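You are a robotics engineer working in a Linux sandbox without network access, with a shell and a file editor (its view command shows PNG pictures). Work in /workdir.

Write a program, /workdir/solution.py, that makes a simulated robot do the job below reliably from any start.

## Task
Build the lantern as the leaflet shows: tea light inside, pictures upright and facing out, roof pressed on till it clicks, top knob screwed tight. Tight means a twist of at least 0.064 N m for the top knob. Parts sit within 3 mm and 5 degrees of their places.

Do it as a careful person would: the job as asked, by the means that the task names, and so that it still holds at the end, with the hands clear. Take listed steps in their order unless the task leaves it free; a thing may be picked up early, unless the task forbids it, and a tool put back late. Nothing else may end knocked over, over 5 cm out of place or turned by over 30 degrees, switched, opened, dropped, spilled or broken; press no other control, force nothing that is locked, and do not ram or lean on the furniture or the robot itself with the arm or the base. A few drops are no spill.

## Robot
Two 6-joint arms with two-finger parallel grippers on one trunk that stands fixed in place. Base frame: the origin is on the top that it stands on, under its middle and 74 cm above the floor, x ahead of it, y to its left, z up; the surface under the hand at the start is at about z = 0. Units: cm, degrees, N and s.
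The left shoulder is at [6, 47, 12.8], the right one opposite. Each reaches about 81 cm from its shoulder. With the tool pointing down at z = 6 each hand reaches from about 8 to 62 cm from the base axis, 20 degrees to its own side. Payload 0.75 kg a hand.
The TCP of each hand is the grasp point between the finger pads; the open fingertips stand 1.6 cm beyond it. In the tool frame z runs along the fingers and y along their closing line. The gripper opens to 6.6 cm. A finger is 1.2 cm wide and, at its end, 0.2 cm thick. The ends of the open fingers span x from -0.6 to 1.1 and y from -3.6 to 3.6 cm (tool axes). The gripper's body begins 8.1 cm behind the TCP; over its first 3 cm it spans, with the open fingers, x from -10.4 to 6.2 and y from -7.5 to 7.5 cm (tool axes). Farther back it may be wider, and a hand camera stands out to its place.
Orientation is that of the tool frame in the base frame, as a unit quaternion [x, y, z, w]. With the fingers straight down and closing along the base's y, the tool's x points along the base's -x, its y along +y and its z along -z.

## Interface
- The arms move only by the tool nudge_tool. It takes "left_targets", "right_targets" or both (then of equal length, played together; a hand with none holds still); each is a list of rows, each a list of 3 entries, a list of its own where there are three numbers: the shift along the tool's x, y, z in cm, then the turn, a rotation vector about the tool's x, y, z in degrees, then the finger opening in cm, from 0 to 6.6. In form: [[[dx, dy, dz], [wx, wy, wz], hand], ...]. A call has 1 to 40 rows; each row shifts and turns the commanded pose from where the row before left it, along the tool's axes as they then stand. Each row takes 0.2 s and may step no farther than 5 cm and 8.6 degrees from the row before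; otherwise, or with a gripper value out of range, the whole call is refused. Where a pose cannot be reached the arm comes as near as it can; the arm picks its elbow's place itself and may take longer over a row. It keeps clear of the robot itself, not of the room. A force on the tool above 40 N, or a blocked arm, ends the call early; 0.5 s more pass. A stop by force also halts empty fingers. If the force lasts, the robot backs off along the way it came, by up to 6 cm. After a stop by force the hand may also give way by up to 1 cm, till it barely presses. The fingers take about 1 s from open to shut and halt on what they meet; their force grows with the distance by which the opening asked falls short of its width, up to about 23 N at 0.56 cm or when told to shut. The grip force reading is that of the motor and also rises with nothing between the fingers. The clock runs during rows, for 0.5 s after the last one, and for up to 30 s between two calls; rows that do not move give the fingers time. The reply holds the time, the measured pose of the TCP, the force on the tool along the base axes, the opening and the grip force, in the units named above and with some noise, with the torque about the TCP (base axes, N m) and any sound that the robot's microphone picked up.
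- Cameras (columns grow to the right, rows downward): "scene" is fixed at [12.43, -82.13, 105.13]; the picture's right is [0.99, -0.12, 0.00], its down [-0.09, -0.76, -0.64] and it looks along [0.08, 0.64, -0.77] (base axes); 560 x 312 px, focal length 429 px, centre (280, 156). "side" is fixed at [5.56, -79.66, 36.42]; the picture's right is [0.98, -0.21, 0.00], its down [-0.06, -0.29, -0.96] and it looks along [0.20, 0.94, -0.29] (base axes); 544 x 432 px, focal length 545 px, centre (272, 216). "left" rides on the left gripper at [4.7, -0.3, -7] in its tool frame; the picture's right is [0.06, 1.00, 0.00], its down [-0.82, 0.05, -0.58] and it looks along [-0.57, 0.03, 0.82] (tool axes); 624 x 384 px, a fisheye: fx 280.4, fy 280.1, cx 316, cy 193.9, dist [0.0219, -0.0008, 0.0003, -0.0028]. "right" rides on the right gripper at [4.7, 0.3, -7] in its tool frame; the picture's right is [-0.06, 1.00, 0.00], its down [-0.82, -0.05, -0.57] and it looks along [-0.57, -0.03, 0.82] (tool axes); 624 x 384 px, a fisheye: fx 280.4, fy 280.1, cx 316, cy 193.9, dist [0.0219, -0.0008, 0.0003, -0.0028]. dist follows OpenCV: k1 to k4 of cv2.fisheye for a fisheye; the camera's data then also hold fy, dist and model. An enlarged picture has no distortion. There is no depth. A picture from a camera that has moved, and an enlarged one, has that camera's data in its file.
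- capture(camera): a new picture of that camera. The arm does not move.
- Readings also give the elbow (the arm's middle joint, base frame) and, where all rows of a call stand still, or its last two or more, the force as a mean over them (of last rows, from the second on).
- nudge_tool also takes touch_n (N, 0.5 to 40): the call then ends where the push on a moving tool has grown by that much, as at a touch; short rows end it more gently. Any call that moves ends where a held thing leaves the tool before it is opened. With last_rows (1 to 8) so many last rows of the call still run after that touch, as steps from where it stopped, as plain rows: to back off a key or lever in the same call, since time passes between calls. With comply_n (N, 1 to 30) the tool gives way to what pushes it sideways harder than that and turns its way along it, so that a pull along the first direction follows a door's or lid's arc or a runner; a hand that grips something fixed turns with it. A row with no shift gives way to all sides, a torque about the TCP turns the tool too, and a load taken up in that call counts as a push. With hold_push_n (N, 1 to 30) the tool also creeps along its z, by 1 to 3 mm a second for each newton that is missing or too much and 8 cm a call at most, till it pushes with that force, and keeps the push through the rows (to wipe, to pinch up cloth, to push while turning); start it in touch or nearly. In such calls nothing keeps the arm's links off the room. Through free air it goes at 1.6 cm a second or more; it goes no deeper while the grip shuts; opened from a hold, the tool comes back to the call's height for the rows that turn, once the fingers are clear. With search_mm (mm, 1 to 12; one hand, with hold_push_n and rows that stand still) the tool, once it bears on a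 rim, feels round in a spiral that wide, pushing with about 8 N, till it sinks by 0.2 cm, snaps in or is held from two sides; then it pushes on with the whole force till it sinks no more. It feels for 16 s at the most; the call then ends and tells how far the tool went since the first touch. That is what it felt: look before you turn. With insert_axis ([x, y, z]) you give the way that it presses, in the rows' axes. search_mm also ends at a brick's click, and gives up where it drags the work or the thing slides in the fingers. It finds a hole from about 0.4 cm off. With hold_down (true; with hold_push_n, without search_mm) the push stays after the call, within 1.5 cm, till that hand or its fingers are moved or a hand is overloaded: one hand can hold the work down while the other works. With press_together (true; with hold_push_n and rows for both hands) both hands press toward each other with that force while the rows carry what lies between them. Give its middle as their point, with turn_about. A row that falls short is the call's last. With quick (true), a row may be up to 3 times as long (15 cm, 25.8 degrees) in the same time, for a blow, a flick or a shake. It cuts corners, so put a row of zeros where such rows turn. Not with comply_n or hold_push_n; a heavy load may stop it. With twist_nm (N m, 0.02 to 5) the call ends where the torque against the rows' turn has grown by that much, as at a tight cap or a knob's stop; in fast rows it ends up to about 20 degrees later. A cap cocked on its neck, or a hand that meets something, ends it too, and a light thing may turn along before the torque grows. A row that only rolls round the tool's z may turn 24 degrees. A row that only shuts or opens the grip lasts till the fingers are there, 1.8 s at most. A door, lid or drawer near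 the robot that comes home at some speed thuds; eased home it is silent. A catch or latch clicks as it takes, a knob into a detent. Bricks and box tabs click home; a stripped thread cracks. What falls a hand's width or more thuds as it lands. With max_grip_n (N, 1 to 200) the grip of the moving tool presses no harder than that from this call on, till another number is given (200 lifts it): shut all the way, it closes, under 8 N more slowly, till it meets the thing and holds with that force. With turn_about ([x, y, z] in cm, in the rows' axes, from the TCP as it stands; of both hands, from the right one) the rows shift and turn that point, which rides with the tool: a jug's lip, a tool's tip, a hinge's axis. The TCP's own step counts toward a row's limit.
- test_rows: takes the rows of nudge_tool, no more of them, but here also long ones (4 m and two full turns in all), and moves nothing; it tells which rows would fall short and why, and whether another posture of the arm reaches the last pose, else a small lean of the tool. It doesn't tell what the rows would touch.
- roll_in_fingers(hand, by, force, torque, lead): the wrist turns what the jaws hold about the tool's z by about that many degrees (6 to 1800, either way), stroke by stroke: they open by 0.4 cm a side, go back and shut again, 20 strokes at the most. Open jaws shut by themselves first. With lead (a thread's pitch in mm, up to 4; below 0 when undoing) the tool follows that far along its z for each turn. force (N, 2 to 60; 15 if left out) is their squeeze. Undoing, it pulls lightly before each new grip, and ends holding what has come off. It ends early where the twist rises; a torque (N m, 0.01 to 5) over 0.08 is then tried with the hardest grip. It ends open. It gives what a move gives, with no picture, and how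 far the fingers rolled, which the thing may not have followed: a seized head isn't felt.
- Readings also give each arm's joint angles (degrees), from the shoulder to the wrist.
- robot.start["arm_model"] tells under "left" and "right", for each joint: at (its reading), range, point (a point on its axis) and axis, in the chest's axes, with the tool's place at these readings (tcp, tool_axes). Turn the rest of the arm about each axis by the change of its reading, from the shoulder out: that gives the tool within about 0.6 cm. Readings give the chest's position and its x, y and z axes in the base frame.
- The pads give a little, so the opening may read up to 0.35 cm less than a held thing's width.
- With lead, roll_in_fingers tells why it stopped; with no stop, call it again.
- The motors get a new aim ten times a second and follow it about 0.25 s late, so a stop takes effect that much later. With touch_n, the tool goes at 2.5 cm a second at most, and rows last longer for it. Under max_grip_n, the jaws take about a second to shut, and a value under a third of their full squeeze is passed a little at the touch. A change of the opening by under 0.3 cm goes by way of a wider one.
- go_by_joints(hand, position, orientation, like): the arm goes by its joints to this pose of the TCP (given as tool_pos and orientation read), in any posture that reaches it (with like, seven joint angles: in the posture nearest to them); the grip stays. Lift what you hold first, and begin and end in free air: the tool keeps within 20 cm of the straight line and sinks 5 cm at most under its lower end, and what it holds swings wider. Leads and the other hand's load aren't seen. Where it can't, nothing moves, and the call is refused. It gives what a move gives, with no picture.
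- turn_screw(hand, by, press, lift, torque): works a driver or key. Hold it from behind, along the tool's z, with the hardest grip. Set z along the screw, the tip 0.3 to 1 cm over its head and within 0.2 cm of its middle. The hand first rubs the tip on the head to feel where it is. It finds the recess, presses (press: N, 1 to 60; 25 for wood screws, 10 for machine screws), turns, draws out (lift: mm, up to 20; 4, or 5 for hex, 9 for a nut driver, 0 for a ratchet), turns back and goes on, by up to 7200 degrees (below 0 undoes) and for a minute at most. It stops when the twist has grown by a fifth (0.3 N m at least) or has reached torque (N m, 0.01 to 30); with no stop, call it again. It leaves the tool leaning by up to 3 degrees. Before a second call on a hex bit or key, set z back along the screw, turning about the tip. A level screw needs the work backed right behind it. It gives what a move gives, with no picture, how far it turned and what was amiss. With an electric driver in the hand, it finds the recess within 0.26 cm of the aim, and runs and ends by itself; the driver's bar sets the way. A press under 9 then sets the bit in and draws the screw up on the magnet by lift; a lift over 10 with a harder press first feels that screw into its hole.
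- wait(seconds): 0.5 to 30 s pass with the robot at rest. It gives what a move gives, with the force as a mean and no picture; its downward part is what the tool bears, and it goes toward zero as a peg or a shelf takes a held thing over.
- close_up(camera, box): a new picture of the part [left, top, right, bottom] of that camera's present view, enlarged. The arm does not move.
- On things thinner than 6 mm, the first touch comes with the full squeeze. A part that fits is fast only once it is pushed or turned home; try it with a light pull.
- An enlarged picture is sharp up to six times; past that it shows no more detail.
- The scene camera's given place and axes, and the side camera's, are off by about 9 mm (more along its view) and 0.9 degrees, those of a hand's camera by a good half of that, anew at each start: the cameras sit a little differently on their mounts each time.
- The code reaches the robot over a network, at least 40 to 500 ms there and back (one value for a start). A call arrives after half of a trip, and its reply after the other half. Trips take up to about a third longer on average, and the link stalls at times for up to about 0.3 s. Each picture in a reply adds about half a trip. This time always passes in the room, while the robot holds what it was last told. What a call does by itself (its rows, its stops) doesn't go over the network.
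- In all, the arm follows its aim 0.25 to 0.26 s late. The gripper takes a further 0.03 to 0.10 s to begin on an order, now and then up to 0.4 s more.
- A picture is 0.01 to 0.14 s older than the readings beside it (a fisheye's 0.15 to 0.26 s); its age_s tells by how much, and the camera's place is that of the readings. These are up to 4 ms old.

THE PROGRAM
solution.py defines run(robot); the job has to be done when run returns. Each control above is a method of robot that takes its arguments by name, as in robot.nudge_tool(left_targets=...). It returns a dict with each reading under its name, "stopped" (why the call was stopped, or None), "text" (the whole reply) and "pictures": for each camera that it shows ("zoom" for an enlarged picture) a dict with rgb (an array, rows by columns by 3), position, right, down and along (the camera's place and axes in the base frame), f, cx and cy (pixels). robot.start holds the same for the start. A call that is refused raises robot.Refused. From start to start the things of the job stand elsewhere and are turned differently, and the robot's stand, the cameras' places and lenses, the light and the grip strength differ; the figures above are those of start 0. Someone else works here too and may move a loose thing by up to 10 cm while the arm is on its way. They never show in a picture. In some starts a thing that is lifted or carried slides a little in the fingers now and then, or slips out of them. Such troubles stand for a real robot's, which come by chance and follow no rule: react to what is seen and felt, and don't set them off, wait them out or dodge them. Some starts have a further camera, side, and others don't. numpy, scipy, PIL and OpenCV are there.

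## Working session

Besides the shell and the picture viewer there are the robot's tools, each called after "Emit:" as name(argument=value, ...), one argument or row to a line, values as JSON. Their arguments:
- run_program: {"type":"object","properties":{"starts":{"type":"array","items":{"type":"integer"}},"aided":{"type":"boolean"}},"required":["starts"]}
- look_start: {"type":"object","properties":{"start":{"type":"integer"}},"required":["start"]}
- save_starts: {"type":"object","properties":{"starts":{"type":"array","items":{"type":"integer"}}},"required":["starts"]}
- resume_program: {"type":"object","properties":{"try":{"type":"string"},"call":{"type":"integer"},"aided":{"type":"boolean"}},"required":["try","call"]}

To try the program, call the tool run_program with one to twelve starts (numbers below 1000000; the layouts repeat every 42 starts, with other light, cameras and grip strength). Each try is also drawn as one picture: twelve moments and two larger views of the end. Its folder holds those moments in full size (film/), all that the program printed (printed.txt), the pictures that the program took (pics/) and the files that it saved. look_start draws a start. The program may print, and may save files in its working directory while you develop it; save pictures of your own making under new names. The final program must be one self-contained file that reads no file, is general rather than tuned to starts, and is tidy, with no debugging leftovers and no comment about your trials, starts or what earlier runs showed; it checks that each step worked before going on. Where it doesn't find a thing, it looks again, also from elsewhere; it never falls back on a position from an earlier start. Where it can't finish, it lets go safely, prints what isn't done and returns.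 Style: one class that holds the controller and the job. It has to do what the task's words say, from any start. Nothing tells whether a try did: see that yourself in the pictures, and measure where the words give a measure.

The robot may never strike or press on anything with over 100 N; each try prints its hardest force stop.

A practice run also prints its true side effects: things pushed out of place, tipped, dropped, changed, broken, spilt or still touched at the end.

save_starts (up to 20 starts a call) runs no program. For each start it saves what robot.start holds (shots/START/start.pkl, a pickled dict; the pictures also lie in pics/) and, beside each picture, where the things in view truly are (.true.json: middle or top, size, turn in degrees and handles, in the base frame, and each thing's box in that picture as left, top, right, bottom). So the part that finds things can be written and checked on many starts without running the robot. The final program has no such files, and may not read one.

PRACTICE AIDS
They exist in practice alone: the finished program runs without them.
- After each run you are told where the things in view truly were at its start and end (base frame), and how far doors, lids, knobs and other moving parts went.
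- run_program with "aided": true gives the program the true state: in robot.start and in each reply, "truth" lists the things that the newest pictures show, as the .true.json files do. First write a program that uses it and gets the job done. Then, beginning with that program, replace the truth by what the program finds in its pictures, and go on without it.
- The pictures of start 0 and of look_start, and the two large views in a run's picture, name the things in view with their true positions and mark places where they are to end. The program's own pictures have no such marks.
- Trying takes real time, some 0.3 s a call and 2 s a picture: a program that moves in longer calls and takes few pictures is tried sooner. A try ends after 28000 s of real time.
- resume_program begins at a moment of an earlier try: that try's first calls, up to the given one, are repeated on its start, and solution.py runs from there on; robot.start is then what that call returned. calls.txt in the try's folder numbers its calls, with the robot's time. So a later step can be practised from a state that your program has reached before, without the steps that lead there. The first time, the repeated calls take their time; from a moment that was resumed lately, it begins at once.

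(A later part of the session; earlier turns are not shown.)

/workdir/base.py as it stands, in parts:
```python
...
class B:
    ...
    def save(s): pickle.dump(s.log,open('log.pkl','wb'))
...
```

Emit:
run_program(
  starts=[117,118,119,120,121,122,123,124,126,127,128,129],
  aided=false,
)

```text
start 117: the program ran to its end; ended at 1258 s after 778 calls; force stops 0; side effects: none; picture: runs/046_start117/film.png
truly, at the start (base frame, cm): electric tea light middle [15.6, -10.1, 2.0], turned 37.0 degrees; picture panel middle [29.5, 30.0, 4.4], turned -90.0 degrees; picture panel middle [29.5, 20.0, 4.4], turned -90.0 degrees; picture panel middle [29.5, -10.0, 4.4], turned -90.0 degrees; picture panel middle [29.5, -20.0, 4.4], turned -90.0 degrees; lantern roof middle [28.1, 52.5, 2.8], turned -103.0 degrees; top knob middle [35.3, -6.6, 1.7], turned 29.0 degrees; leaflet middle [53.3, 13.1, 13.3], turned -103.0 degrees; lantern frame middle [24.5, 5.0, 5.1], turned -90.0 degrees
truly, at the end (base frame, cm): electric tea light middle [24.5, 5.1, 3.8], turned 111.0 degrees; picture panel middle [24.5, 8.8, 5.8], turned 179.0 degrees; picture panel middle [28.3, 5.0, 5.8], turned 89.0 degrees; picture panel middle [24.4, 1.2, 5.8], turned -1.0 degrees; picture panel middle [20.7, 5.0, 5.8], turned -91.0 degrees; lantern roof middle [24.5, 5.0, 11.9], turned -90.0 degrees; top knob middle [24.5, 5.0, 15.4], turned -68.0 degrees; lantern frame middle [24.5, 5.0, 5.1], turned -91.0 degrees; leaflet middle [53.3, 13.1, 13.3], turned -103.0 degrees
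Setback: the tea light is not where it was
The lantern is built.

start 118: the program ran to its end; ended at 1066 s after 679 calls; force stops 0; side effects: none; picture: runs/046_start118/film.png
truly, at the start (base frame, cm): electric tea light middle [40.6, 31.9, 2.0], turned -147.0 degrees; picture panel middle [24.5, 35.0, 4.4], turned -90.0 degrees; picture panel middle [24.5, 25.0, 4.4], turned -90.0 degrees; picture panel middle [24.5, -5.0, 4.4], turned -90.0 degrees; picture panel middle [24.5, -15.0, 4.4], turned -90.0 degrees; lantern roof middle [26.0, 49.7, 2.8], turned 78.0 degrees; top knob middle [29.9, 21.1, 1.7], turned -165.0 degrees; stock carton middle [56.5, -44.0, 5.5], turned -85.0 degrees; filament spool middle [56.5, 64.0, 3.3], turned 36.0 degrees; lantern frame middle [19.5, 10.0, 5.1], turned -90.0 degrees
truly, at the end (base frame, cm): electric tea light middle [19.4, 10.0, 3.8], turned -147.0 degrees; picture panel middle [19.5, 13.8, 5.8], turned 179.0 degrees; picture panel middle [23.3, 9.9, 5.8], turned 89.0 degrees; picture panel middle [19.4, 6.2, 5.8], turned -1.0 degrees; picture panel middle [15.7, 10.0, 5.8], turned -91.0 degrees; lantern roof middle [19.5, 10.0, 11.9], turned 89.0 degrees; top knob middle [19.5, 10.0, 15.4], turned -102.0 degrees; lantern frame middle [19.5, 10.0, 5.1], turned -91.0 degrees; stock carton middle [56.5, -44.0, 5.5], turned -85.0 degrees
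The lantern is built.

start 119: the program ran to its end; ended at 1007 s after 698 calls; force stops 0; side effects: none; picture: runs/046_start119/film.png
truly, at the start (base frame, cm): electric tea light middle [7.2, -18.8, 2.0], turned -40.0 degrees; picture panel middle [24.5, 25.0, 4.4], turned -90.0 degrees; picture panel middle [24.5, 15.0, 4.4], turned -90.0 degrees; picture panel middle [24.5, -15.0, 4.4], turned -90.0 degrees; picture panel middle [24.5, -25.0, 4.4], turned -90.0 degrees; lantern roof middle [8.3, 31.3, 2.8], turned 43.0 degrees; top knob middle [31.9, -28.8, 1.7], turned 142.0 degrees; filament spool middle [56.5, 54.0, 3.3], turned 36.0 degrees; stock carton middle [56.5, -54.0, 5.5], turned -85.0 degrees; leaflet middle [44.7, 7.1, 13.3], turned -93.0 degrees
truly, at the end (base frame, cm): electric tea light middle [19.4, -0.1, 3.8], turned -40.0 degrees; picture panel middle [19.5, 3.8, 5.8], turned 180.0 degrees; picture panel middle [23.3, 0.0, 5.8], turned 90.0 degrees; picture panel middle [19.5, -3.9, 5.8], turned 0.0 degrees; picture panel middle [15.6, 0.0, 5.8], turned -90.0 degrees; lantern roof middle [19.5, 0.0, 11.9], turned 90.0 degrees; top knob middle [19.5, 0.0, 15.4], turned -1.0 degrees; leaflet middle [44.7, 7.1, 13.3], turned -93.0 degrees; stock carton middle [56.5, -54.0, 5.5], turned -85.0 degrees; filament spool middle [56.5, 54.0, 3.3], turned 36.0 degrees
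Setback: the roof left the fingers
The lantern is built.

start 120: the program ran to its end; ended at 1149 s after 722 calls; force stops 0; side effects: none; picture: runs/046_start120/film.png
truly, at the start (base frame, cm): electric tea light middle [33.0, -0.4, 2.0], turned 114.0 degrees; picture panel middle [24.5, 30.0, 4.4], turned -90.0 degrees; picture panel middle [24.5, 20.0, 4.4], turned -90.0 degrees; picture panel middle [24.5, -10.0, 4.4], turned -90.0 degrees; picture panel middle [24.5, -20.0, 4.4], turned -90.0 degrees; lantern roof middle [11.1, 31.3, 2.8], turned -6.0 degrees; top knob middle [13.3, -23.8, 1.7], turned -41.0 degrees; leaflet middle [49.5, -7.3, 13.3], turned -82.0 degrees; lantern frame middle [19.5, 5.0, 5.1], turned -90.0 degrees; stock carton middle [56.5, -49.0, 5.5], turned -85.0 degrees
truly, at the end (base frame, cm): electric tea light middle [19.4, 5.1, 3.8], turned 79.0 degrees; picture panel middle [19.5, 8.8, 5.8], turned 179.0 degrees; picture panel middle [23.3, 5.0, 5.8], turned 89.0 degrees; picture panel middle [19.4, 1.2, 5.8], turned -1.0 degrees; picture panel middle [15.7, 5.1, 5.8], turned -91.0 degrees; lantern roof middle [19.5, 5.0, 11.9], turned 90.0 degrees; top knob middle [19.5, 5.0, 15.4], turned -4.0 degrees; lantern frame middle [19.5, 5.0, 5.1], turned -91.0 degrees; stock carton middle [56.5, -49.0, 5.5], turned -85.0 degrees; leaflet middle [49.5, -7.3, 13.3], turned -82.0 degrees
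Setback: the tea light is not where it was
The lantern is built.

start 121: the program ran to its end; ended at 945 s after 669 calls; force stops 0; side effects: none; picture: runs/046_start121/film.png
truly, at the start (base frame, cm): electric tea light middle [9.2, -6.1, 2.0], turned -93.0 degrees; picture panel middle [29.5, 25.0, 4.4], turned -90.0 degrees; picture panel middle [29.5, 15.0, 4.4], turned -90.0 degrees; picture panel middle [29.5, -15.0, 4.4], turned -90.0 degrees; picture panel middle [29.5, -25.0, 4.4], turned -90.0 degrees; lantern roof middle [16.0, 26.6, 2.8], turned -106.0 degrees; top knob middle [34.6, -10.0, 1.7], turned 63.0 degrees; lantern frame middle [24.5, 0.0, 5.1], turned -90.0 degrees; leaflet middle [53.5, 1.8, 13.3], turned -79.0 degrees; stock carton middle [61.5, -54.0, 5.5], turned -85.0 degrees
truly, at the end (base frame, cm): electric tea light middle [24.4, 0.1, 3.8], turned -95.0 degrees; picture panel middle [24.5, 3.8, 5.8], turned 179.0 degrees; picture panel middle [28.3, 0.0, 5.8], turned 89.0 degrees; picture panel middle [24.5, -3.8, 5.8], turned -1.0 degrees; picture panel middle [20.7, 0.0, 5.8], turned -91.0 degrees; lantern roof middle [24.5, 0.0, 11.9], turned -1.0 degrees; top knob middle [24.5, 0.0, 15.4], turned 85.0 degrees
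The lantern is built.

start 122: the program ran to its end; ended at 923 s after 630 calls; force stops 0; side effects: none; picture: runs/046_start122/film.png
truly, at the start (base frame, cm): electric tea light middle [37.7, -4.5, 2.0], turned 124.0 degrees; picture panel middle [29.5, 25.0, 4.4], turned -90.0 degrees; picture panel middle [29.5, 15.0, 4.4], turned -90.0 degrees; picture panel middle [29.5, -15.0, 4.4], turned -90.0 degrees; picture panel middle [29.5, -25.0, 4.4], turned -90.0 degrees; lantern roof middle [6.0, 26.7, 2.8], turned -130.0 degrees; top knob middle [36.2, 7.2, 1.7], turned -148.0 degrees; lantern frame middle [24.5, 0.0, 5.1], turned -90.0 degrees; leaflet middle [54.3, -4.0, 13.3], turned -85.0 degrees
truly, at the end (base frame, cm): electric tea light middle [24.5, -0.1, 3.8], turned 121.0 degrees; picture panel middle [24.6, 3.8, 5.8], turned 179.0 degrees; picture panel middle [28.3, -0.1, 5.8], turned 89.0 degrees; picture panel middle [24.5, -3.8, 5.8], turned -1.0 degrees; picture panel middle [20.7, 0.0, 5.8], turned -91.0 degrees; lantern roof middle [24.5, 0.0, 11.9], turned -91.0 degrees; top knob middle [24.5, 0.0, 15.4], turned 113.0 degrees
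The lantern is built.

start 123: the program ran to its end; ended at 1070 s after 368 calls; force stops 0; side effects: ln light on the floor; picture: runs/046_start123/film.png
truly, at the start (base frame, cm): electric tea light middle [7.0, 14.2, 2.0], turned 45.0 degrees; picture panel middle [29.5, 20.0, 4.4], turned -90.0 degrees; picture panel middle [29.5, 10.0, 4.4], turned -90.0 degrees; picture panel middle [29.5, -20.0, 4.4], turned -90.0 degrees; picture panel middle [29.5, -30.0, 4.4], turned -90.0 degrees; lantern roof middle [14.6, 30.4, 2.8], turned 81.0 degrees; top knob middle [38.7, -20.1, 1.7], turned -75.0 degrees; lantern frame middle [24.5, -5.0, 5.1], turned -90.0 degrees; leaflet middle [55.1, -5.6, 13.3], turned -94.0 degrees
truly, at the end (base frame, cm): electric tea light middle [55.4, -78.5, -72.1], turned 162.0 degrees; picture panel middle [29.5, 20.0, 4.4], turned -90.0 degrees; picture panel middle [29.5, 10.0, 4.4], turned -90.0 degrees; picture panel middle [29.5, -20.0, 4.4], turned -90.0 degrees; picture panel middle [29.5, -30.0, 4.4], turned -90.0 degrees; lantern roof middle [14.6, 30.4, 2.8], turned 81.0 degrees; top knob middle [38.7, -20.1, 1.7], turned -75.0 degrees; lantern frame middle [24.5, -5.0, 5.1], turned -90.0 degrees
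Setback: the tea light left the fingers
Setback: the tea light can't be found
Setback: the tea light can't be found
Setback: the tea light can't be found
Setback: the tea light can't be found
Setback: the tea light can't be found
Setback: the tea light can't be found
Setback: the tea light can't be found
Not done: tea light, panel, panel, panel, panel, roof, top knob, tightening

start 124: the program ran to its end; ended at 1216 s after 665 calls; force stops 0; side effects: none; picture: runs/046_start124/film.png
truly, at the start (base frame, cm): electric tea light middle [8.7, -27.0, 2.0], turned -80.0 degrees; picture panel middle [19.5, 20.0, 4.4], turned -90.0 degrees; picture panel middle [19.5, 10.0, 4.4], turned -90.0 degrees; picture panel middle [19.5, -20.0, 4.4], turned -90.0 degrees; picture panel middle [19.5, -30.0, 4.4], turned -90.0 degrees; lantern roof middle [8.8, 30.0, 2.8], turned -119.0 degrees; top knob middle [21.8, -41.2, 1.7], turned 63.0 degrees; filament spool middle [51.5, 49.0, 3.3], turned 36.0 degrees; stock carton middle [51.5, -59.0, 5.5], turned -85.0 degrees
truly, at the end (base frame, cm): electric tea light middle [14.5, -5.0, 3.8], turned -82.0 degrees; picture panel middle [10.6, -4.9, 5.8], turned -90.0 degrees; picture panel middle [14.5, -1.1, 5.8], turned 180.0 degrees; picture panel middle [14.4, -8.8, 5.8], turned 0.0 degrees; picture panel middle [18.2, -5.0, 5.8], turned 90.0 degrees; lantern roof middle [14.5, -5.0, 11.9], turned 90.0 degrees; top knob middle [14.5, -5.0, 15.4], turned -101.0 degrees; filament spool middle [51.5, 49.0, 3.3], turned 36.0 degrees; stock carton middle [51.5, -59.0, 5.5], turned -85.0 degrees; lantern frame middle [14.5, -5.0, 5.1], turned -90.0 degrees; leaflet middle [44.3, -5.2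, 13.3], turned -109.0 degrees
The lantern is built.

start 126: the program ran to its end; ended at 1133 s after 703 calls; force stops 1, the hardest at 40 N; side effects: none; picture: runs/046_start126/film.png
truly, at the start (base frame, cm): electric tea light middle [20.2, 13.3, 2.0], turned -21.0 degrees; picture panel middle [29.5, 25.0, 4.4], turned -90.0 degrees; picture panel middle [29.5, 15.0, 4.4], turned -90.0 degrees; picture panel middle [29.5, -15.0, 4.4], turned -90.0 degrees; picture panel middle [29.5, -25.0, 4.4], turned -90.0 degrees; lantern roof middle [19.6, 35.7, 2.8], turned -87.0 degrees; top knob middle [21.4, -32.0, 1.7], turned -175.0 degrees; lantern frame middle [24.5, 0.0, 5.1], turned -90.0 degrees; leaflet middle [56.3, -7.0, 13.3], turned -93.0 degrees
truly, at the end (base frame, cm): electric tea light middle [24.4, 0.1, 3.8], turned -21.0 degrees; picture panel middle [24.5, 3.8, 5.8], turned 179.0 degrees; picture panel middle [28.3, 0.0, 5.8], turned 89.0 degrees; picture panel middle [24.4, -3.7, 5.8], turned -1.0 degrees; picture panel middle [20.7, 0.1, 5.8], turned -91.0 degrees; lantern roof middle [24.5, 0.0, 11.9], turned -91.0 degrees; top knob middle [24.5, 0.0, 15.4], turned 26.0 degrees
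Setback: the tea light is not where it was
Setback: the left arm was stopped
The lantern is built.

start 127: the program ran to its end; ended at 1050 s after 681 calls; force stops 0; side effects: none; picture: runs/046_start127/film.png
truly, at the start (base frame, cm): electric tea light middle [34.5, -7.6, 2.0], turned 9.0 degrees; picture panel middle [24.5, 20.0, 4.4], turned -90.0 degrees; picture panel middle [24.5, 10.0, 4.4], turned -90.0 degrees; picture panel middle [24.5, -20.0, 4.4], turned -90.0 degrees; picture panel middle [24.5, -30.0, 4.4], turned -90.0 degrees; lantern roof middle [6.4, 19.8, 2.8], turned 121.0 degrees; top knob middle [33.4, -29.6, 1.7], turned 24.0 degrees; lantern frame middle [19.5, -5.0, 5.1], turned -90.0 degrees; leaflet middle [52.2, -4.3, 13.3], turned -102.0 degrees
truly, at the end (base frame, cm): electric tea light middle [19.4, -5.1, 3.8], turned 8.0 degrees; picture panel middle [15.7, -4.9, 5.8], turned -91.0 degrees; picture panel middle [19.5, -1.2, 5.8], turned 179.0 degrees; picture panel middle [19.4, -8.8, 5.8], turned -1.0 degrees; picture panel middle [23.3, -5.1, 5.8], turned 89.0 degrees; lantern roof middle [19.5, -5.0, 11.9], turned -1.0 degrees; top knob middle [19.5, -5.0, 15.4], turned -131.0 degrees; lantern frame middle [19.5, -5.0, 5.1], turned -91.0 degrees; filament spool middle [56.5, 49.0, 3.3], turned 36.0 degrees; stock carton middle [56.5, -59.0, 5.5], turned -85.0 degrees
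Setback: the roof is not where it was
The lantern is built.

start 128: the program ran to its end; ended at 950 s after 650 calls; force stops 0; side effects: none; picture: runs/046_start128/film.png
truly, at the start (base frame, cm): electric tea light middle [37.2, 17.8, 2.0], turned -179.0 degrees; picture panel middle [29.5, 30.0, 4.4], turned -90.0 degrees; picture panel middle [29.5, 20.0, 4.4], turned -90.0 degrees; picture panel middle [29.5, -10.0, 4.4], turned -90.0 degrees; picture panel middle [29.5, -20.0, 4.4], turned -90.0 degrees; lantern roof middle [20.5, 36.9, 2.8], turned -34.0 degrees; top knob middle [8.3, 10.6, 1.7], turned 176.0 degrees; lantern frame middle [24.5, 5.0, 5.1], turned -90.0 degrees; leaflet middle [54.9, 13.5, 13.3], turned -90.0 degrees
truly, at the end (base frame, cm): electric tea light middle [24.5, 5.1, 3.8], turned 165.0 degrees; picture panel middle [24.5, 8.8, 5.8], turned 180.0 degrees; picture panel middle [28.3, 5.0, 5.8], turned 89.0 degrees; picture panel middle [24.5, 1.2, 5.8], turned 0.0 degrees; picture panel middle [20.7, 5.1, 5.8], turned -91.0 degrees; lantern roof middle [24.5, 5.0, 11.9], turned -1.0 degrees; top knob middle [24.5, 5.0, 15.4], turned -113.0 degrees; lantern frame middle [24.5, 5.0, 5.1], turned -91.0 degrees; leaflet middle [54.9, 13.5, 13.3], turned -90.0 degrees; stock carton middle [61.5, -49.0, 5.5], turned -85.0 degrees
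Setback: the top knob is not where it was
The lantern is built.

start 129: the program ran to its end; ended at 1196 s after 679 calls; force stops 0; side effects: none; picture: runs/046_start129/film.png
truly, at the start (base frame, cm): electric tea light middle [35.3, -6.7, 2.0], turned -45.0 degrees; picture panel middle [29.5, 30.0, 4.4], turned -90.0 degrees; picture panel middle [29.5, 20.0, 4.4], turned -90.0 degrees; picture panel middle [29.5, -10.0, 4.4], turned -90.0 degrees; picture panel middle [29.5, -20.0, 4.4], turned -90.0 degrees; lantern roof middle [17.4, 29.3, 2.8], turned -148.0 degrees; top knob middle [11.8, 8.8, 1.7], turned 28.0 degrees; leaflet middle [54.2, -1.8, 13.3], turned -87.0 degrees; lantern frame middle [24.5, 5.0, 5.1], turned -90.0 degrees
truly, at the end (base frame, cm): electric tea light middle [24.6, 5.0, 3.8], turned -104.0 degrees; picture panel middle [24.5, 8.8, 5.8], turned 179.0 degrees; picture panel middle [28.3, 5.0, 5.8], turned 89.0 degrees; picture panel middle [24.5, 1.2, 5.8], turned -1.0 degrees; picture panel middle [20.7, 5.1, 5.8], turned -91.0 degrees; lantern roof middle [24.5, 5.0, 11.9], turned -90.0 degrees; top knob middle [24.5, 5.0, 15.4], turned 53.0 degrees; lantern frame middle [24.5, 5.0, 5.1], turned -91.0 degrees
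Setback: the roof is not where it was
The lantern is built.
```

View /workdir/runs/046_start123/film.png

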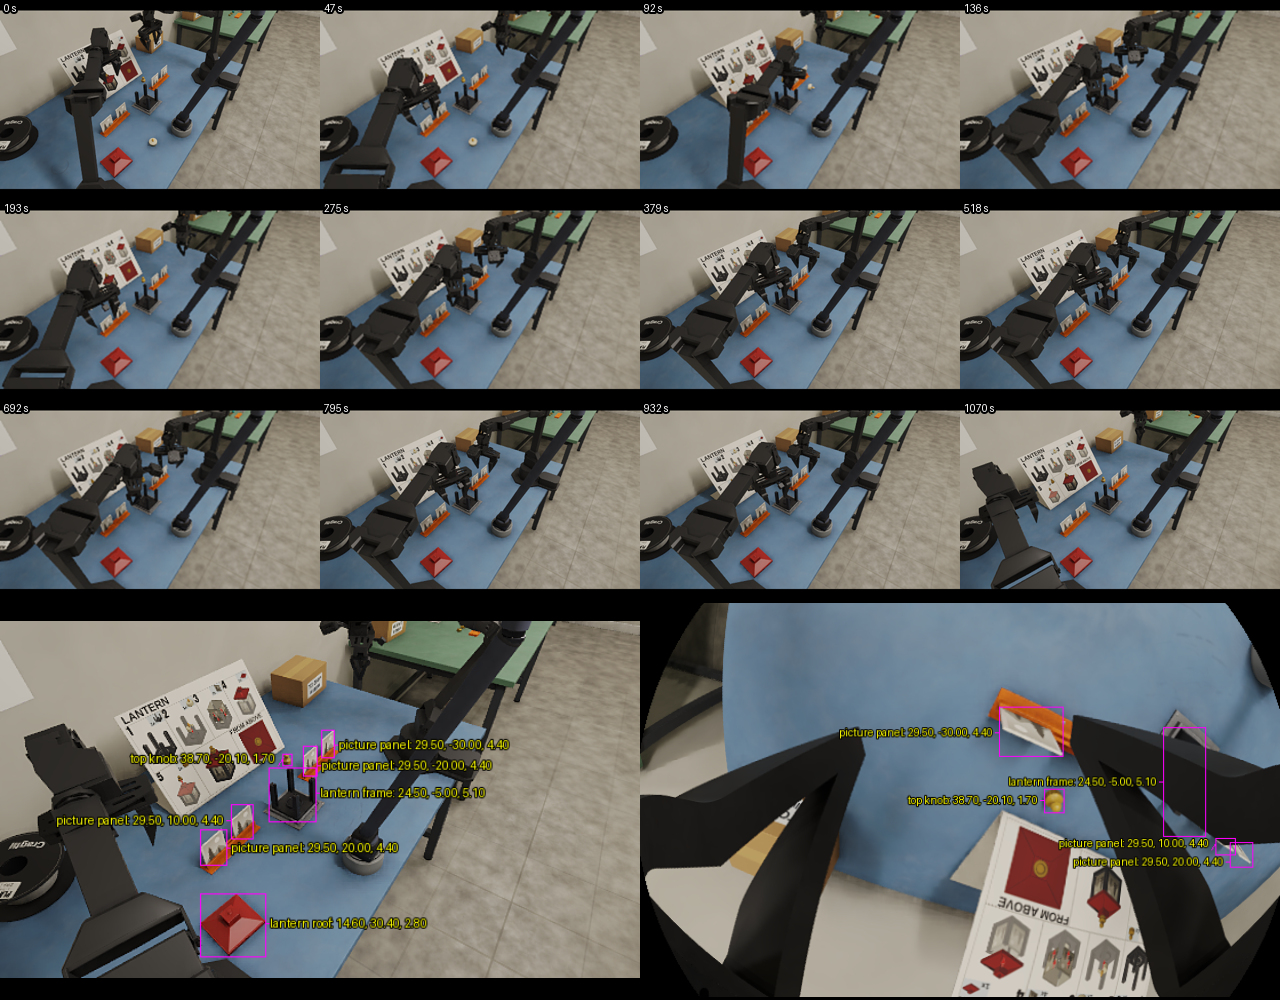

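```bash
cd /workdir && head -90 runs/046_start123/calls.txt; ls runs/046_start123/pics | head -60; ls runs/046_start123/film
```

```text
1 3.6 s nudge_tool
2 3.7 s capture
3 4.7 s close_up
4 4.9 s close_up
5 10.8 s nudge_tool
6 10.9 s capture
7 11.7 s close_up
8 16.3 s nudge_tool
9 16.4 s capture
10 24.3 s nudge_tool
11 24.4 s capture
12 27.5 s nudge_tool
13 27.6 s capture
14 33.5 s nudge_tool
15 33.6 s capture
16 38.5 s nudge_tool
17 38.5 s capture
18 46.8 s nudge_tool
19 46.9 s capture
20 47.3 s close_up
21 47.6 s close_up
22 54.9 s nudge_tool
23 55.0 s capture
24 55.6 s close_up
25 60.7 s nudge_tool
26 60.8 s capture
27 61.4 s close_up
28 65.0 s nudge_tool
29 71.6 s nudge_tool
30 71.7 s close_up
31 72.9 s nudge_tool
32 73.9 s nudge_tool
33 74.9 s nudge_tool
34 75.9 s nudge_tool
35 76.0 s close_up
36 77.2 s nudge_tool
37 78.2 s nudge_tool
38 79.2 s nudge_tool
39 80.1 s nudge_tool
40 80.2 s close_up
41 81.4 s nudge_tool
42 82.4 s nudge_tool
43 83.4 s nudge_tool
44 85.0 s nudge_tool
45 86.0 s nudge_tool
46 87.2 s nudge_tool
47 92.3 s nudge_tool
48 93.7 s nudge_tool
49 93.8 s capture
50 94.3 s capture
51 99.2 s nudge_tool
52 102.6 s nudge_tool
53 102.6 s capture
54 103.2 s capture
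55 110.0 s nudge_tool
56 110.0 s capture
57 113.7 s nudge_tool
58 113.8 s capture
59 117.2 s nudge_tool
60 117.2 s capture
61 121.7 s nudge_tool
62 121.8 s capture
63 128.8 s nudge_tool
64 128.9 s capture
65 135.9 s nudge_tool
66 136.0 s capture
67 143.8 s nudge_tool
68 143.9 s capture
69 151.5 s nudge_tool
70 151.6 s capture
71 160.5 s nudge_tool
72 162.7 s nudge_tool
73 162.7 s capture
74 171.8 s nudge_tool
75 173.8 s nudge_tool
76 173.9 s capture
77 183.1 s nudge_tool
78 183.9 s nudge_tool
79 184.0 s capture
80 192.9 s nudge_tool
81 193.7 s nudge_tool
82 193.8 s capture
83 201.7 s nudge_tool
84 201.8 s capture
85 209.8 s nudge_tool
86 209.9 s capture
87 214.6 s nudge_tool
88 214.7 s capture
89 219.7 s nudge_tool
90 219.7 s capture
000_left.json
000_left.png
000_right.json
000_right.png
000_scene.json
000_scene.png
000_side.json
000_side.png
002_left.json
002_left.png
003_zoom.json
003_zoom.png
004_zoom.json
004_zoom.png
007_left.json
007_left.png
008_zoom.json
008_zoom.png
011_left.json
011_left.png
014_left.json
014_left.png
016_right.json
016_right.png
019_right.json
019_right.png
021_right.json
021_right.png
025_right.json
025_right.png
026_zoom.json
026_zoom.png
027_zoom.json
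027_zoom.png
030_left.json
030_left.png
031_zoom.json
031_zoom.png
034_right.json
034_right.png
035_zoom.json
035_zoom.png
039_zoom.json
039_zoom.png
044_zoom.json
044_zoom.png
050_zoom.json
050_zoom.png
061_left.json
061_left.png
062_right.json
062_right.png
066_right.json
066_right.png
067_scene.json
067_scene.png
070_right.json
070_right.png
072_left.json
072_left.png
00_0s.png
01_47s.png
02_92s.png
03_136s.png
04_193s.png
05_275s.png
06_379s.png
07_518s.png
08_692s.png
09_795s.png
10_932s.png
11_1070s.png
```

```bash
cd /workdir && python3 -c "
from PIL import Image
import glob
d='runs/046_start123/'
fs=[d+'film/02_92s.png',d+'pics/050_zoom.png',d+'pics/061_left.png',d+'pics/062_right.png',d+'pics/066_right.png',d+'pics/067_scene.png']
ims=[Image.open(f).convert('RGB') for f in fs]
print([i.size for i in ims])
W=Image.new('RGB',(1280,1200))
for k,i in enumerate(ims):
    i.thumbnail((640,400)); W.paste(i,((k%2)*640,(k//2)*400))
W.save('v123.png')
"; cat runs/046_start123/pics/061_left.json; echo; sed -n 1,400p src/d_dev.py | head -120
```

```text
[(640, 400), (624, 624), (624, 384), (624, 384), (624, 384), (560, 312)]
{"position": [16.9, 1.96, 23.25], "right": [0.9052, 0.4235, 0.0355], "down": [0.3005, -0.6968, 0.6514], "along": [0.3006, -0.579, -0.758], "f": 280.4, "cx": 316.0, "cy": 193.9, "fy": 280.1, "dist": [0.0219, -0.0008, 0.0003, -0.0028], "model": "fisheye", "age_s": 0.238}


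# ================================================================ development only
import pickle, time, os, sys, traceback
np.set_printoptions(suppress=True, linewidth=200, precision=2)
def tw(T): x = log(T); return np.r_[x[:3], x[3:] / DEG]
class Tap:
    def __init__(s, robot): s.robot = robot; s.start = robot.start; s.Refused = robot.Refused; s.n = 0; s.tape = [('start', {}, robot.start)]; s.truth = None; s.last = robot.start
    def __getattr__(s, name):
        def call(**kw):
            r = getattr(s.robot, name)(**kw); s.n += 1
            s.tape.append((name, kw, {k: ({c: {a: b for a, b in p.items() if a != 'rgb'} for c, p in v.items()} if k == 'pictures' else v) for k, v in r.items()}))
            if 'clock' in r: s.last = r
            if r.get('truth'): s.truth = r['truth']
            extra = [l for l in r['text'].split('\n') if not l.startswith(('left_', 'right_', 'chest', 'clock', 'taken')) and 'joints allow' not in l and 'of its own' not in l]
            if extra or r['stopped']: print(f'  [{s.n}] {name}:', r['stopped'], ' | '.join(extra)[:400])
            return r
        return call
_fit = fit; LAST = {}
def fit(view, part, pose, others, prior):
    out = _fit(view, part, pose, others, prior); LAST.update(out=out, pose=pose @ exp(out[0]), others=others, prior=prior, cam=view.pose); return out
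class Dev(LanternBuilder):
    shots = []; quiet = False
    def look(s, arm, *a, **k):
        v = super().look(arm, *a, **k); v.n = s.robot.n; v.marks = []; Dev.shots.append(Record(n=v.n, name=arm.name, im=np.clip(v.smooth, 0, 255).astype(np.uint8), marks=v.marks)); return v
    def match(s, view, thing, *a, **k):
        ok = super().match(view, thing, *a, **k); t, c, sup = LAST['out']
        if sup > 0:
            keep = view.pose; view.pose = LAST['cam']
            e = outline(view, thing.model, LAST['pose'], LAST['others']); view.marks.append((project(view, apply(LAST['pose'], e.points)), ok)); view.pose = keep
            if not s.quiet or not ok: print(f'   m[{view.n}] {view.arm.name[0]} f{view.focal[0]:.0f} {getattr(thing, "name", "fingers"):9s} {"ok" if ok else "NO"} sup {sup:.2f} n {len(e.points)} chi {t @ np.linalg.solve(LAST["prior"], t):.0f}', np.r_[t[:3], t[3:] / DEG])
        return ok
    def read_picture(s, view, panel):
        n = s.robot.n; super().read_picture(view, panel)
        if s.robot.n > n: print('   PIC', panel.pose[:2, 3], 'near side' if view.pose[0, 3] < panel.pose[0, 3] else 'far side', round(panel.evidence, 1), '+' if panel.pose[0, 0] > 0 else '-')
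    def route(s, arm, angles):
        p, sp = super().route(arm, angles)
        if sp < -0.4: print('  route spare', arm.name, round(sp, 1))
        return p, sp
    def steer(s, arm, anchor, target, rise, *a):
        super().steer(arm, anchor, target, rise, *a); o = s.offset(arm, anchor, target)
        if not s.quiet: print(f'    st[{s.robot.n}] {rise:5.2f} off', np.r_[o[:3], o[3:] / DEG], 'lag', (arm.aim - arm.read)[:3, 3], 'F', s.robot.last[arm.name + '_wrist_force'], arm.opening)
    count = None
    def steps_left(s):
        left = super().steps_left()
        if len(left) != s.count: s.count = len(left); s.keep(f's{9 - len(left)}'); s.truth()
        return left
    def truth(s, only=''):
        for t in s.robot.truth or []:
            if only in t['name'] and 'leaflet' not in t['name']: print('   TRUE', t['name'], t.get('centre'), 'yaw', t.get('yaw'), 'tilt', t.get('tilt'))
    def attempt(s, step, *a):
        def go():
            try: step(*a)
            except Exception: print('   ' + traceback.format_exc().replace('\n', '\n   ')[-900:]); raise
        return super().attempt(go)
    def back_off(s, arm):
        if arm is s.arms[0]: s.keep(f'b{s.robot.n}'); s.truth()
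        super().back_off(arm)
    def press_roof(s, arm):
        print(f'## [{s.robot.n}] press_roof'); super().press_roof(arm)
    def grasp(s, arm, thing, grip):
        print(f'## [{s.robot.n}] grasp', thing.name, arm.name, 'at', tw(thing.pose), 'grip', tw(grip)); super().grasp(arm, thing, grip)
    def set_down(s, arm, place):
        print(f'## [{s.robot.n}] set_down', tw(place)); super().set_down(arm, place)
    def look_out(s, arm, pose):
        print(f'## [{s.robot.n}] look_out', arm.name, pose[:3, 3]); return super().look_out(arm, pose)
    def line_up(s, arm, seat):
        print(f'## [{s.robot.n}] line_up'); super().line_up(arm, seat)
    def watch(s, arm, thing):
        ok = super().watch(arm, thing); print(f'   W[{s.robot.n}]', thing.name, ok, tw(inv(s.frame.pose @ thing.goal) @ thing.pose), 'hand', tw(inv(arm.pose) @ thing.pose)[:3], (inv(arm.pose) @ thing.pose)[:3, 2] / DEG); return ok
    def leave(s, arm, *a):
        print(f'## [{s.robot.n}] leave', tw(inv(s.frame.pose @ arm.load.goal) @ arm.load.pose)); super().leave(arm, *a)
    def stroke(s, arm, *a):
        e = lambda: apply(inv(s.roof.pose) @ arm.pose, PINCH * [0, 0, 1]); n = len(s.twists)
        print(f'## [{s.robot.n}] stroke knob', tw(inv(s.roof.pose) @ s.knob.pose)[:5], 'tips', e(), 'lag', (arm.aim - arm.read)[:3, 3]); ok = super().stroke(arm, *a)
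        print('     twists', *[round(t * 100) for t in s.twists[n:]], 'tips', e(), 'tight', ok); s.truth('knob'); return ok
    def wind_back(s, arm):
        super().wind_back(arm); print('   thread left', round(s.thread_left(), 2))
    def catch_thread(s, arm):
        print(f'## [{s.robot.n}] catch_thread'); ok = super().catch_thread(arm); print('   caught', ok, round(s.thread_left(), 2)); s.truth('knob'); return ok
    def loosen(s, thing, d):
        if d.max() > 0.0225: print('   WIDE', thing.name)
        super().loosen(thing, d)
    def report(s):
        for t in s.known(): print('   ', t.name, tw(t.pose), np.sqrt(np.diag(s.cov[t.index, t.index]))[:3], *([round(t.evidence, 1), round(getattr(t, 'contrast', -1), 2)] if t.name == 'panel' else []))
        for a in s.arms: print('   ', a.name, *(a.errors / DEG), a.mount[:3, 3])
    def keep(s, tag):
        print(f'== checkpoint {tag} call {s.robot.n} clock {s.robot.last["clock"]}')
        pickle.dump({k: v for k, v in s.__dict__.items() if k != 'robot'}, open(f'ck_{tag}.pkl', 'wb'))
    def restore(s, f):
        s.__dict__.update(pickle.load(open(f, 'rb')))
        for t in s.panels:
            if t.seat is not None: t.seat = min(PANEL_SEATS, key=lambda p: norm(p - t.seat))
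            if t.goal is not None: t.goal = min(PANEL_SEATS, key=lambda p: norm(p - t.goal))
        if hasattr(s, 'nest'): s.things = s.things[1:]; del s.nest
        for t, m in zip(s.things, [FRAME, RACK, RACK] + [PANEL] * 4 + [LIGHT, ROOF, KNOB, LEAFLET]): t.model = m
    def dump(s):
        os.makedirs('ov', exist_ok=True)
        for v in Dev.shots:
            im = np.ascontiguousarray((255 * (v.im[..., ::-1] / 255.) ** 0.75).astype(np.uint8))
            for uv, ok in v.marks:
                for u in uv: cv2.circle(im, (int(u[0] * 8), int(u[1] * 8)), 7, (0, 255, 0) if ok else (255, 0, 255), -1, cv2.LINE_AA, 3)
            cv2.imwrite(f'ov/{v.n:04d}_{v.name}.jpg', im, [1, 88])
        if TAPE: pickle.dump(s.robot.tape, open('tape.pkl', 'wb'))
TAPE = True
def run(robot):
    t0 = time.process_time(); s = Dev.__new__(Dev); tap = Tap(robot); out = sys.stdout; sys.stdout = open('log.txt', 'w', 1)
    try:
        if RESUME: s.robot = tap; s.restore(RESUME[0]); tap.n = RESUME[1]
        else: s.__init__(tap)
        script(s)
    except BaseException as e:
        print(traceback.format_exc())
        if not isinstance(e, Exception): raise
    finally:
        s.dump(); print('calls', tap.n, 'pictures', len(Dev.shots), 'cpu', round(time.process_time() - t0), 'clock', tap.last['clock'])
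        sys.stdout.close(); sys.stdout = out
        for l in [l for l in open('log.txt') if l.startswith(('Setback', 'Not done', 'The lantern', 'calls', 'Traceback'))][-8:]: print(l.strip()[:100])
```

View /workdir/v123.png

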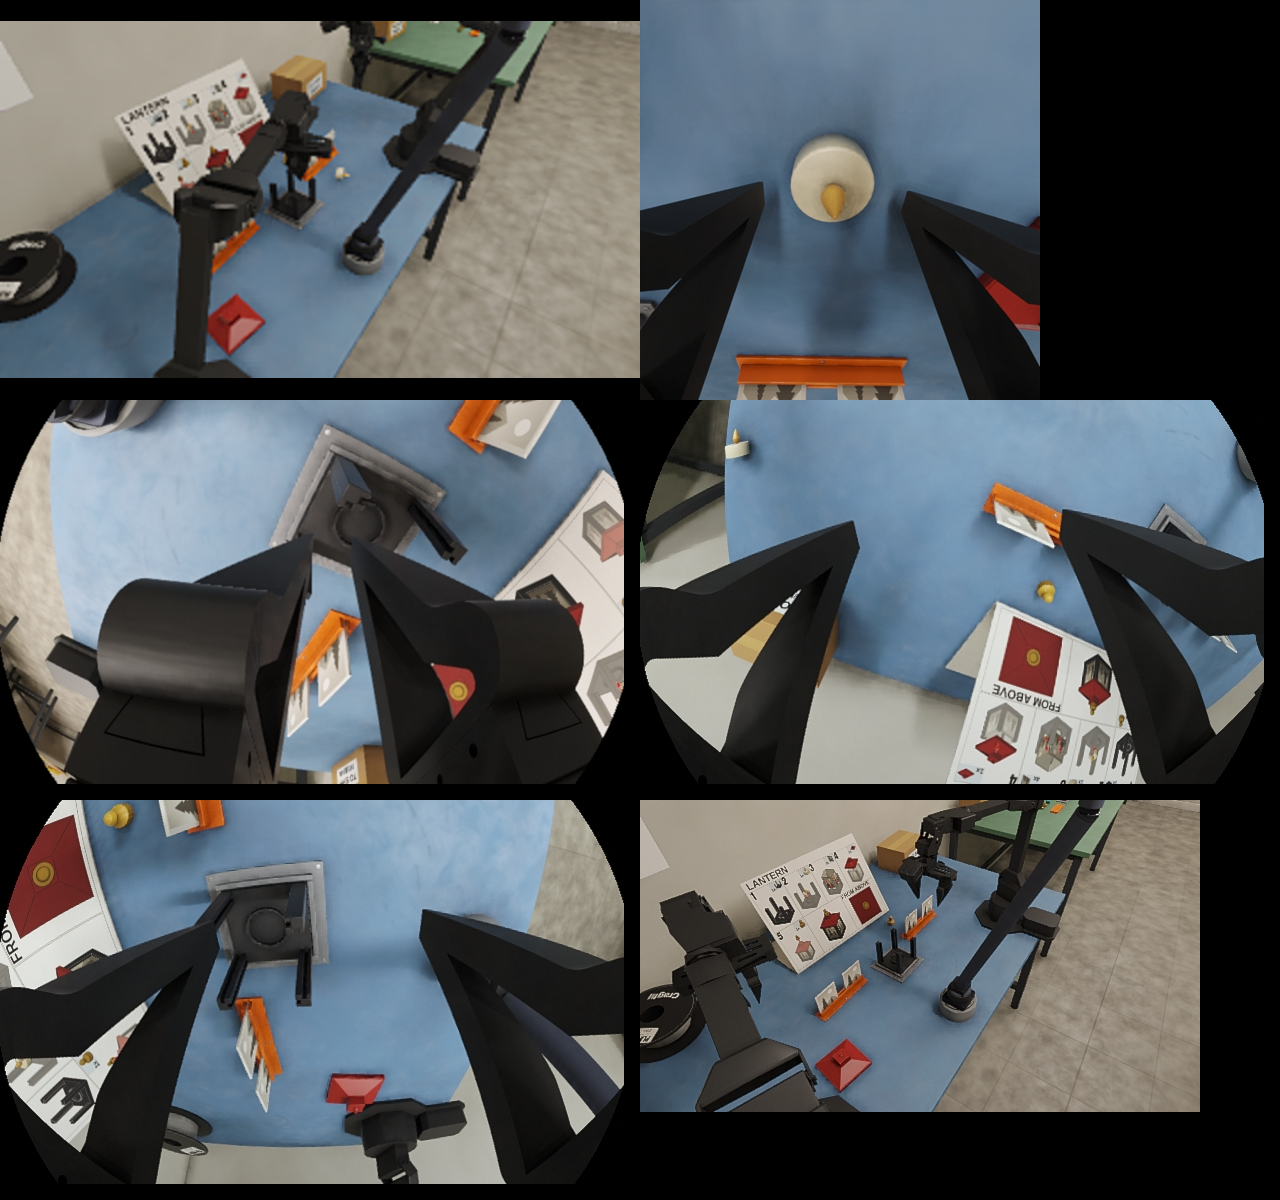

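```bash
cd /workdir && cat > peek.py <<'E'
def run(robot):
    print(robot.start["text"])
    for t in robot.start.get("truth") or []:
        if "light" in t["name"] or "frame" in t["name"]: print(t["name"], t.get("centre"), t.get("tilt"))
E
cp peek.py solution.py; grep -n "" runs/046_start119/calls.txt | awk '{print}' | sed -n 1,5p; python3 - <<'E'
import glob,os
for s in (119,126):
    d=f'runs/046_start{s}/'
    L=[l.split() for l in open(d+'calls.txt')]
    print(s,[ (l[0],l[1]) for l in L if l[3]=='capture'])
E
```

```text
1:1 4.9 s nudge_tool
2:2 5.0 s capture
3:3 6.0 s close_up
4:4 12.0 s nudge_tool
5:5 12.1 s capture
119 [('2', '5.0'), ('5', '12.1'), ('7', '17.4'), ('11', '26.0'), ('14', '31.6'), ('16', '37.7'), ('18', '43.0'), ('22', '51.8'), ('25', '59.9'), ('28', '69.0'), ('326', '465.5'), ('327', '465.9')]
126 [('2', '4.6'), ('5', '12.3'), ('7', '18.1'), ('9', '26.6'), ('13', '31.2'), ('16', '38.3'), ('18', '43.6'), ('20', '52.2'), ('24', '60.9'), ('26', '66.8'), ('32', '80.3'), ('33', '81.2'), ('35', '85.8'), ('326', '519.4'), ('327', '519.9')]
```

Emit:
resume_program(
  try="046_start123",
  call=47,
  aided=true,
)

```text
start 123: the program ran to its end; ended at 92 s after 0 calls; force stops 0; side effects: ln light on the floor; picture: runs/047_start123/film.png
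truly, at the start (base frame, cm): electric tea light middle [7.0, 14.2, 2.0], turned 45.0 degrees; picture panel middle [29.5, 20.0, 4.4], turned -90.0 degrees; picture panel middle [29.5, 10.0, 4.4], turned -90.0 degrees; picture panel middle [29.5, -20.0, 4.4], turned -90.0 degrees; picture panel middle [29.5, -30.0, 4.4], turned -90.0 degrees; lantern roof middle [14.6, 30.4, 2.8], turned 81.0 degrees; top knob middle [38.7, -20.1, 1.7], turned -75.0 degrees; lantern frame middle [24.5, -5.0, 5.1], turned -90.0 degrees; leaflet middle [55.1, -5.6, 13.3], turned -94.0 degrees
truly, at the end (base frame, cm): electric tea light middle [19.7, -23.6, 2.0], turned 107.0 degrees; picture panel middle [29.5, 20.0, 4.4], turned -90.0 degrees; picture panel middle [29.5, 10.0, 4.4], turned -90.0 degrees; picture panel middle [29.5, -20.0, 4.4], turned -90.0 degrees; picture panel middle [29.5, -30.0, 4.4], turned -90.0 degrees; lantern roof middle [14.6, 30.4, 2.8], turned 81.0 degrees; top knob middle [38.7, -20.1, 1.7], turned -75.0 degrees; lantern frame middle [24.5, -5.0, 5.1], turned -90.0 degrees; leaflet middle [55.1, -5.6, 13.3], turned -94.0 degrees
clock: 92.3
left_tool_pos: [19.4, -2.85, 16.65]
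left_orientation: [0.562, 0.826, -0.01, 0.048]
left_wrist_force: [4.1, -17.0, 3.6]
left_wrist_torque: [0.23, 0.14, 0.04]
left_opening: 0.01
left_finger_force: 25.5
left_joint angles: [76.0, 29.4, 0.0, 59.6, -2.7, 86.2, 7.7]
left_elbow: [10.62, 27.78, 36.12]
right_tool_pos: [23.88, -38.13, 28.16]
right_orientation: [-0.219, 0.976, 0.004, -0.001]
right_wrist_force: [0.5, 0.1, 0.4]
right_wrist_torque: [-0.06, 0.15, 0.04]
right_opening: 6.59
right_finger_force: 0.1
right_joint angles: [25.9, -29.1, 0.0, 107.1, 0.5, 102.0, 0.7]
right_elbow: [-2.37, -51.31, 41.89]
left joints allow a turn about the tool's z of: [180.0, -160.0]
chest position: [0.02, 0.02, 12.81]
chest axes: [[1.0, 0.0, 0.0], [0.0, 1.0, 0.0], [0.0, 0.0, 1.0]]
stopped in row 23 (left hand): the held thing left the tool; the commanded pose is now the measured one
electric tea light [19.4, -22.8, 2.0] 93
lantern frame [24.5, -5.0, 5.1] 0
```

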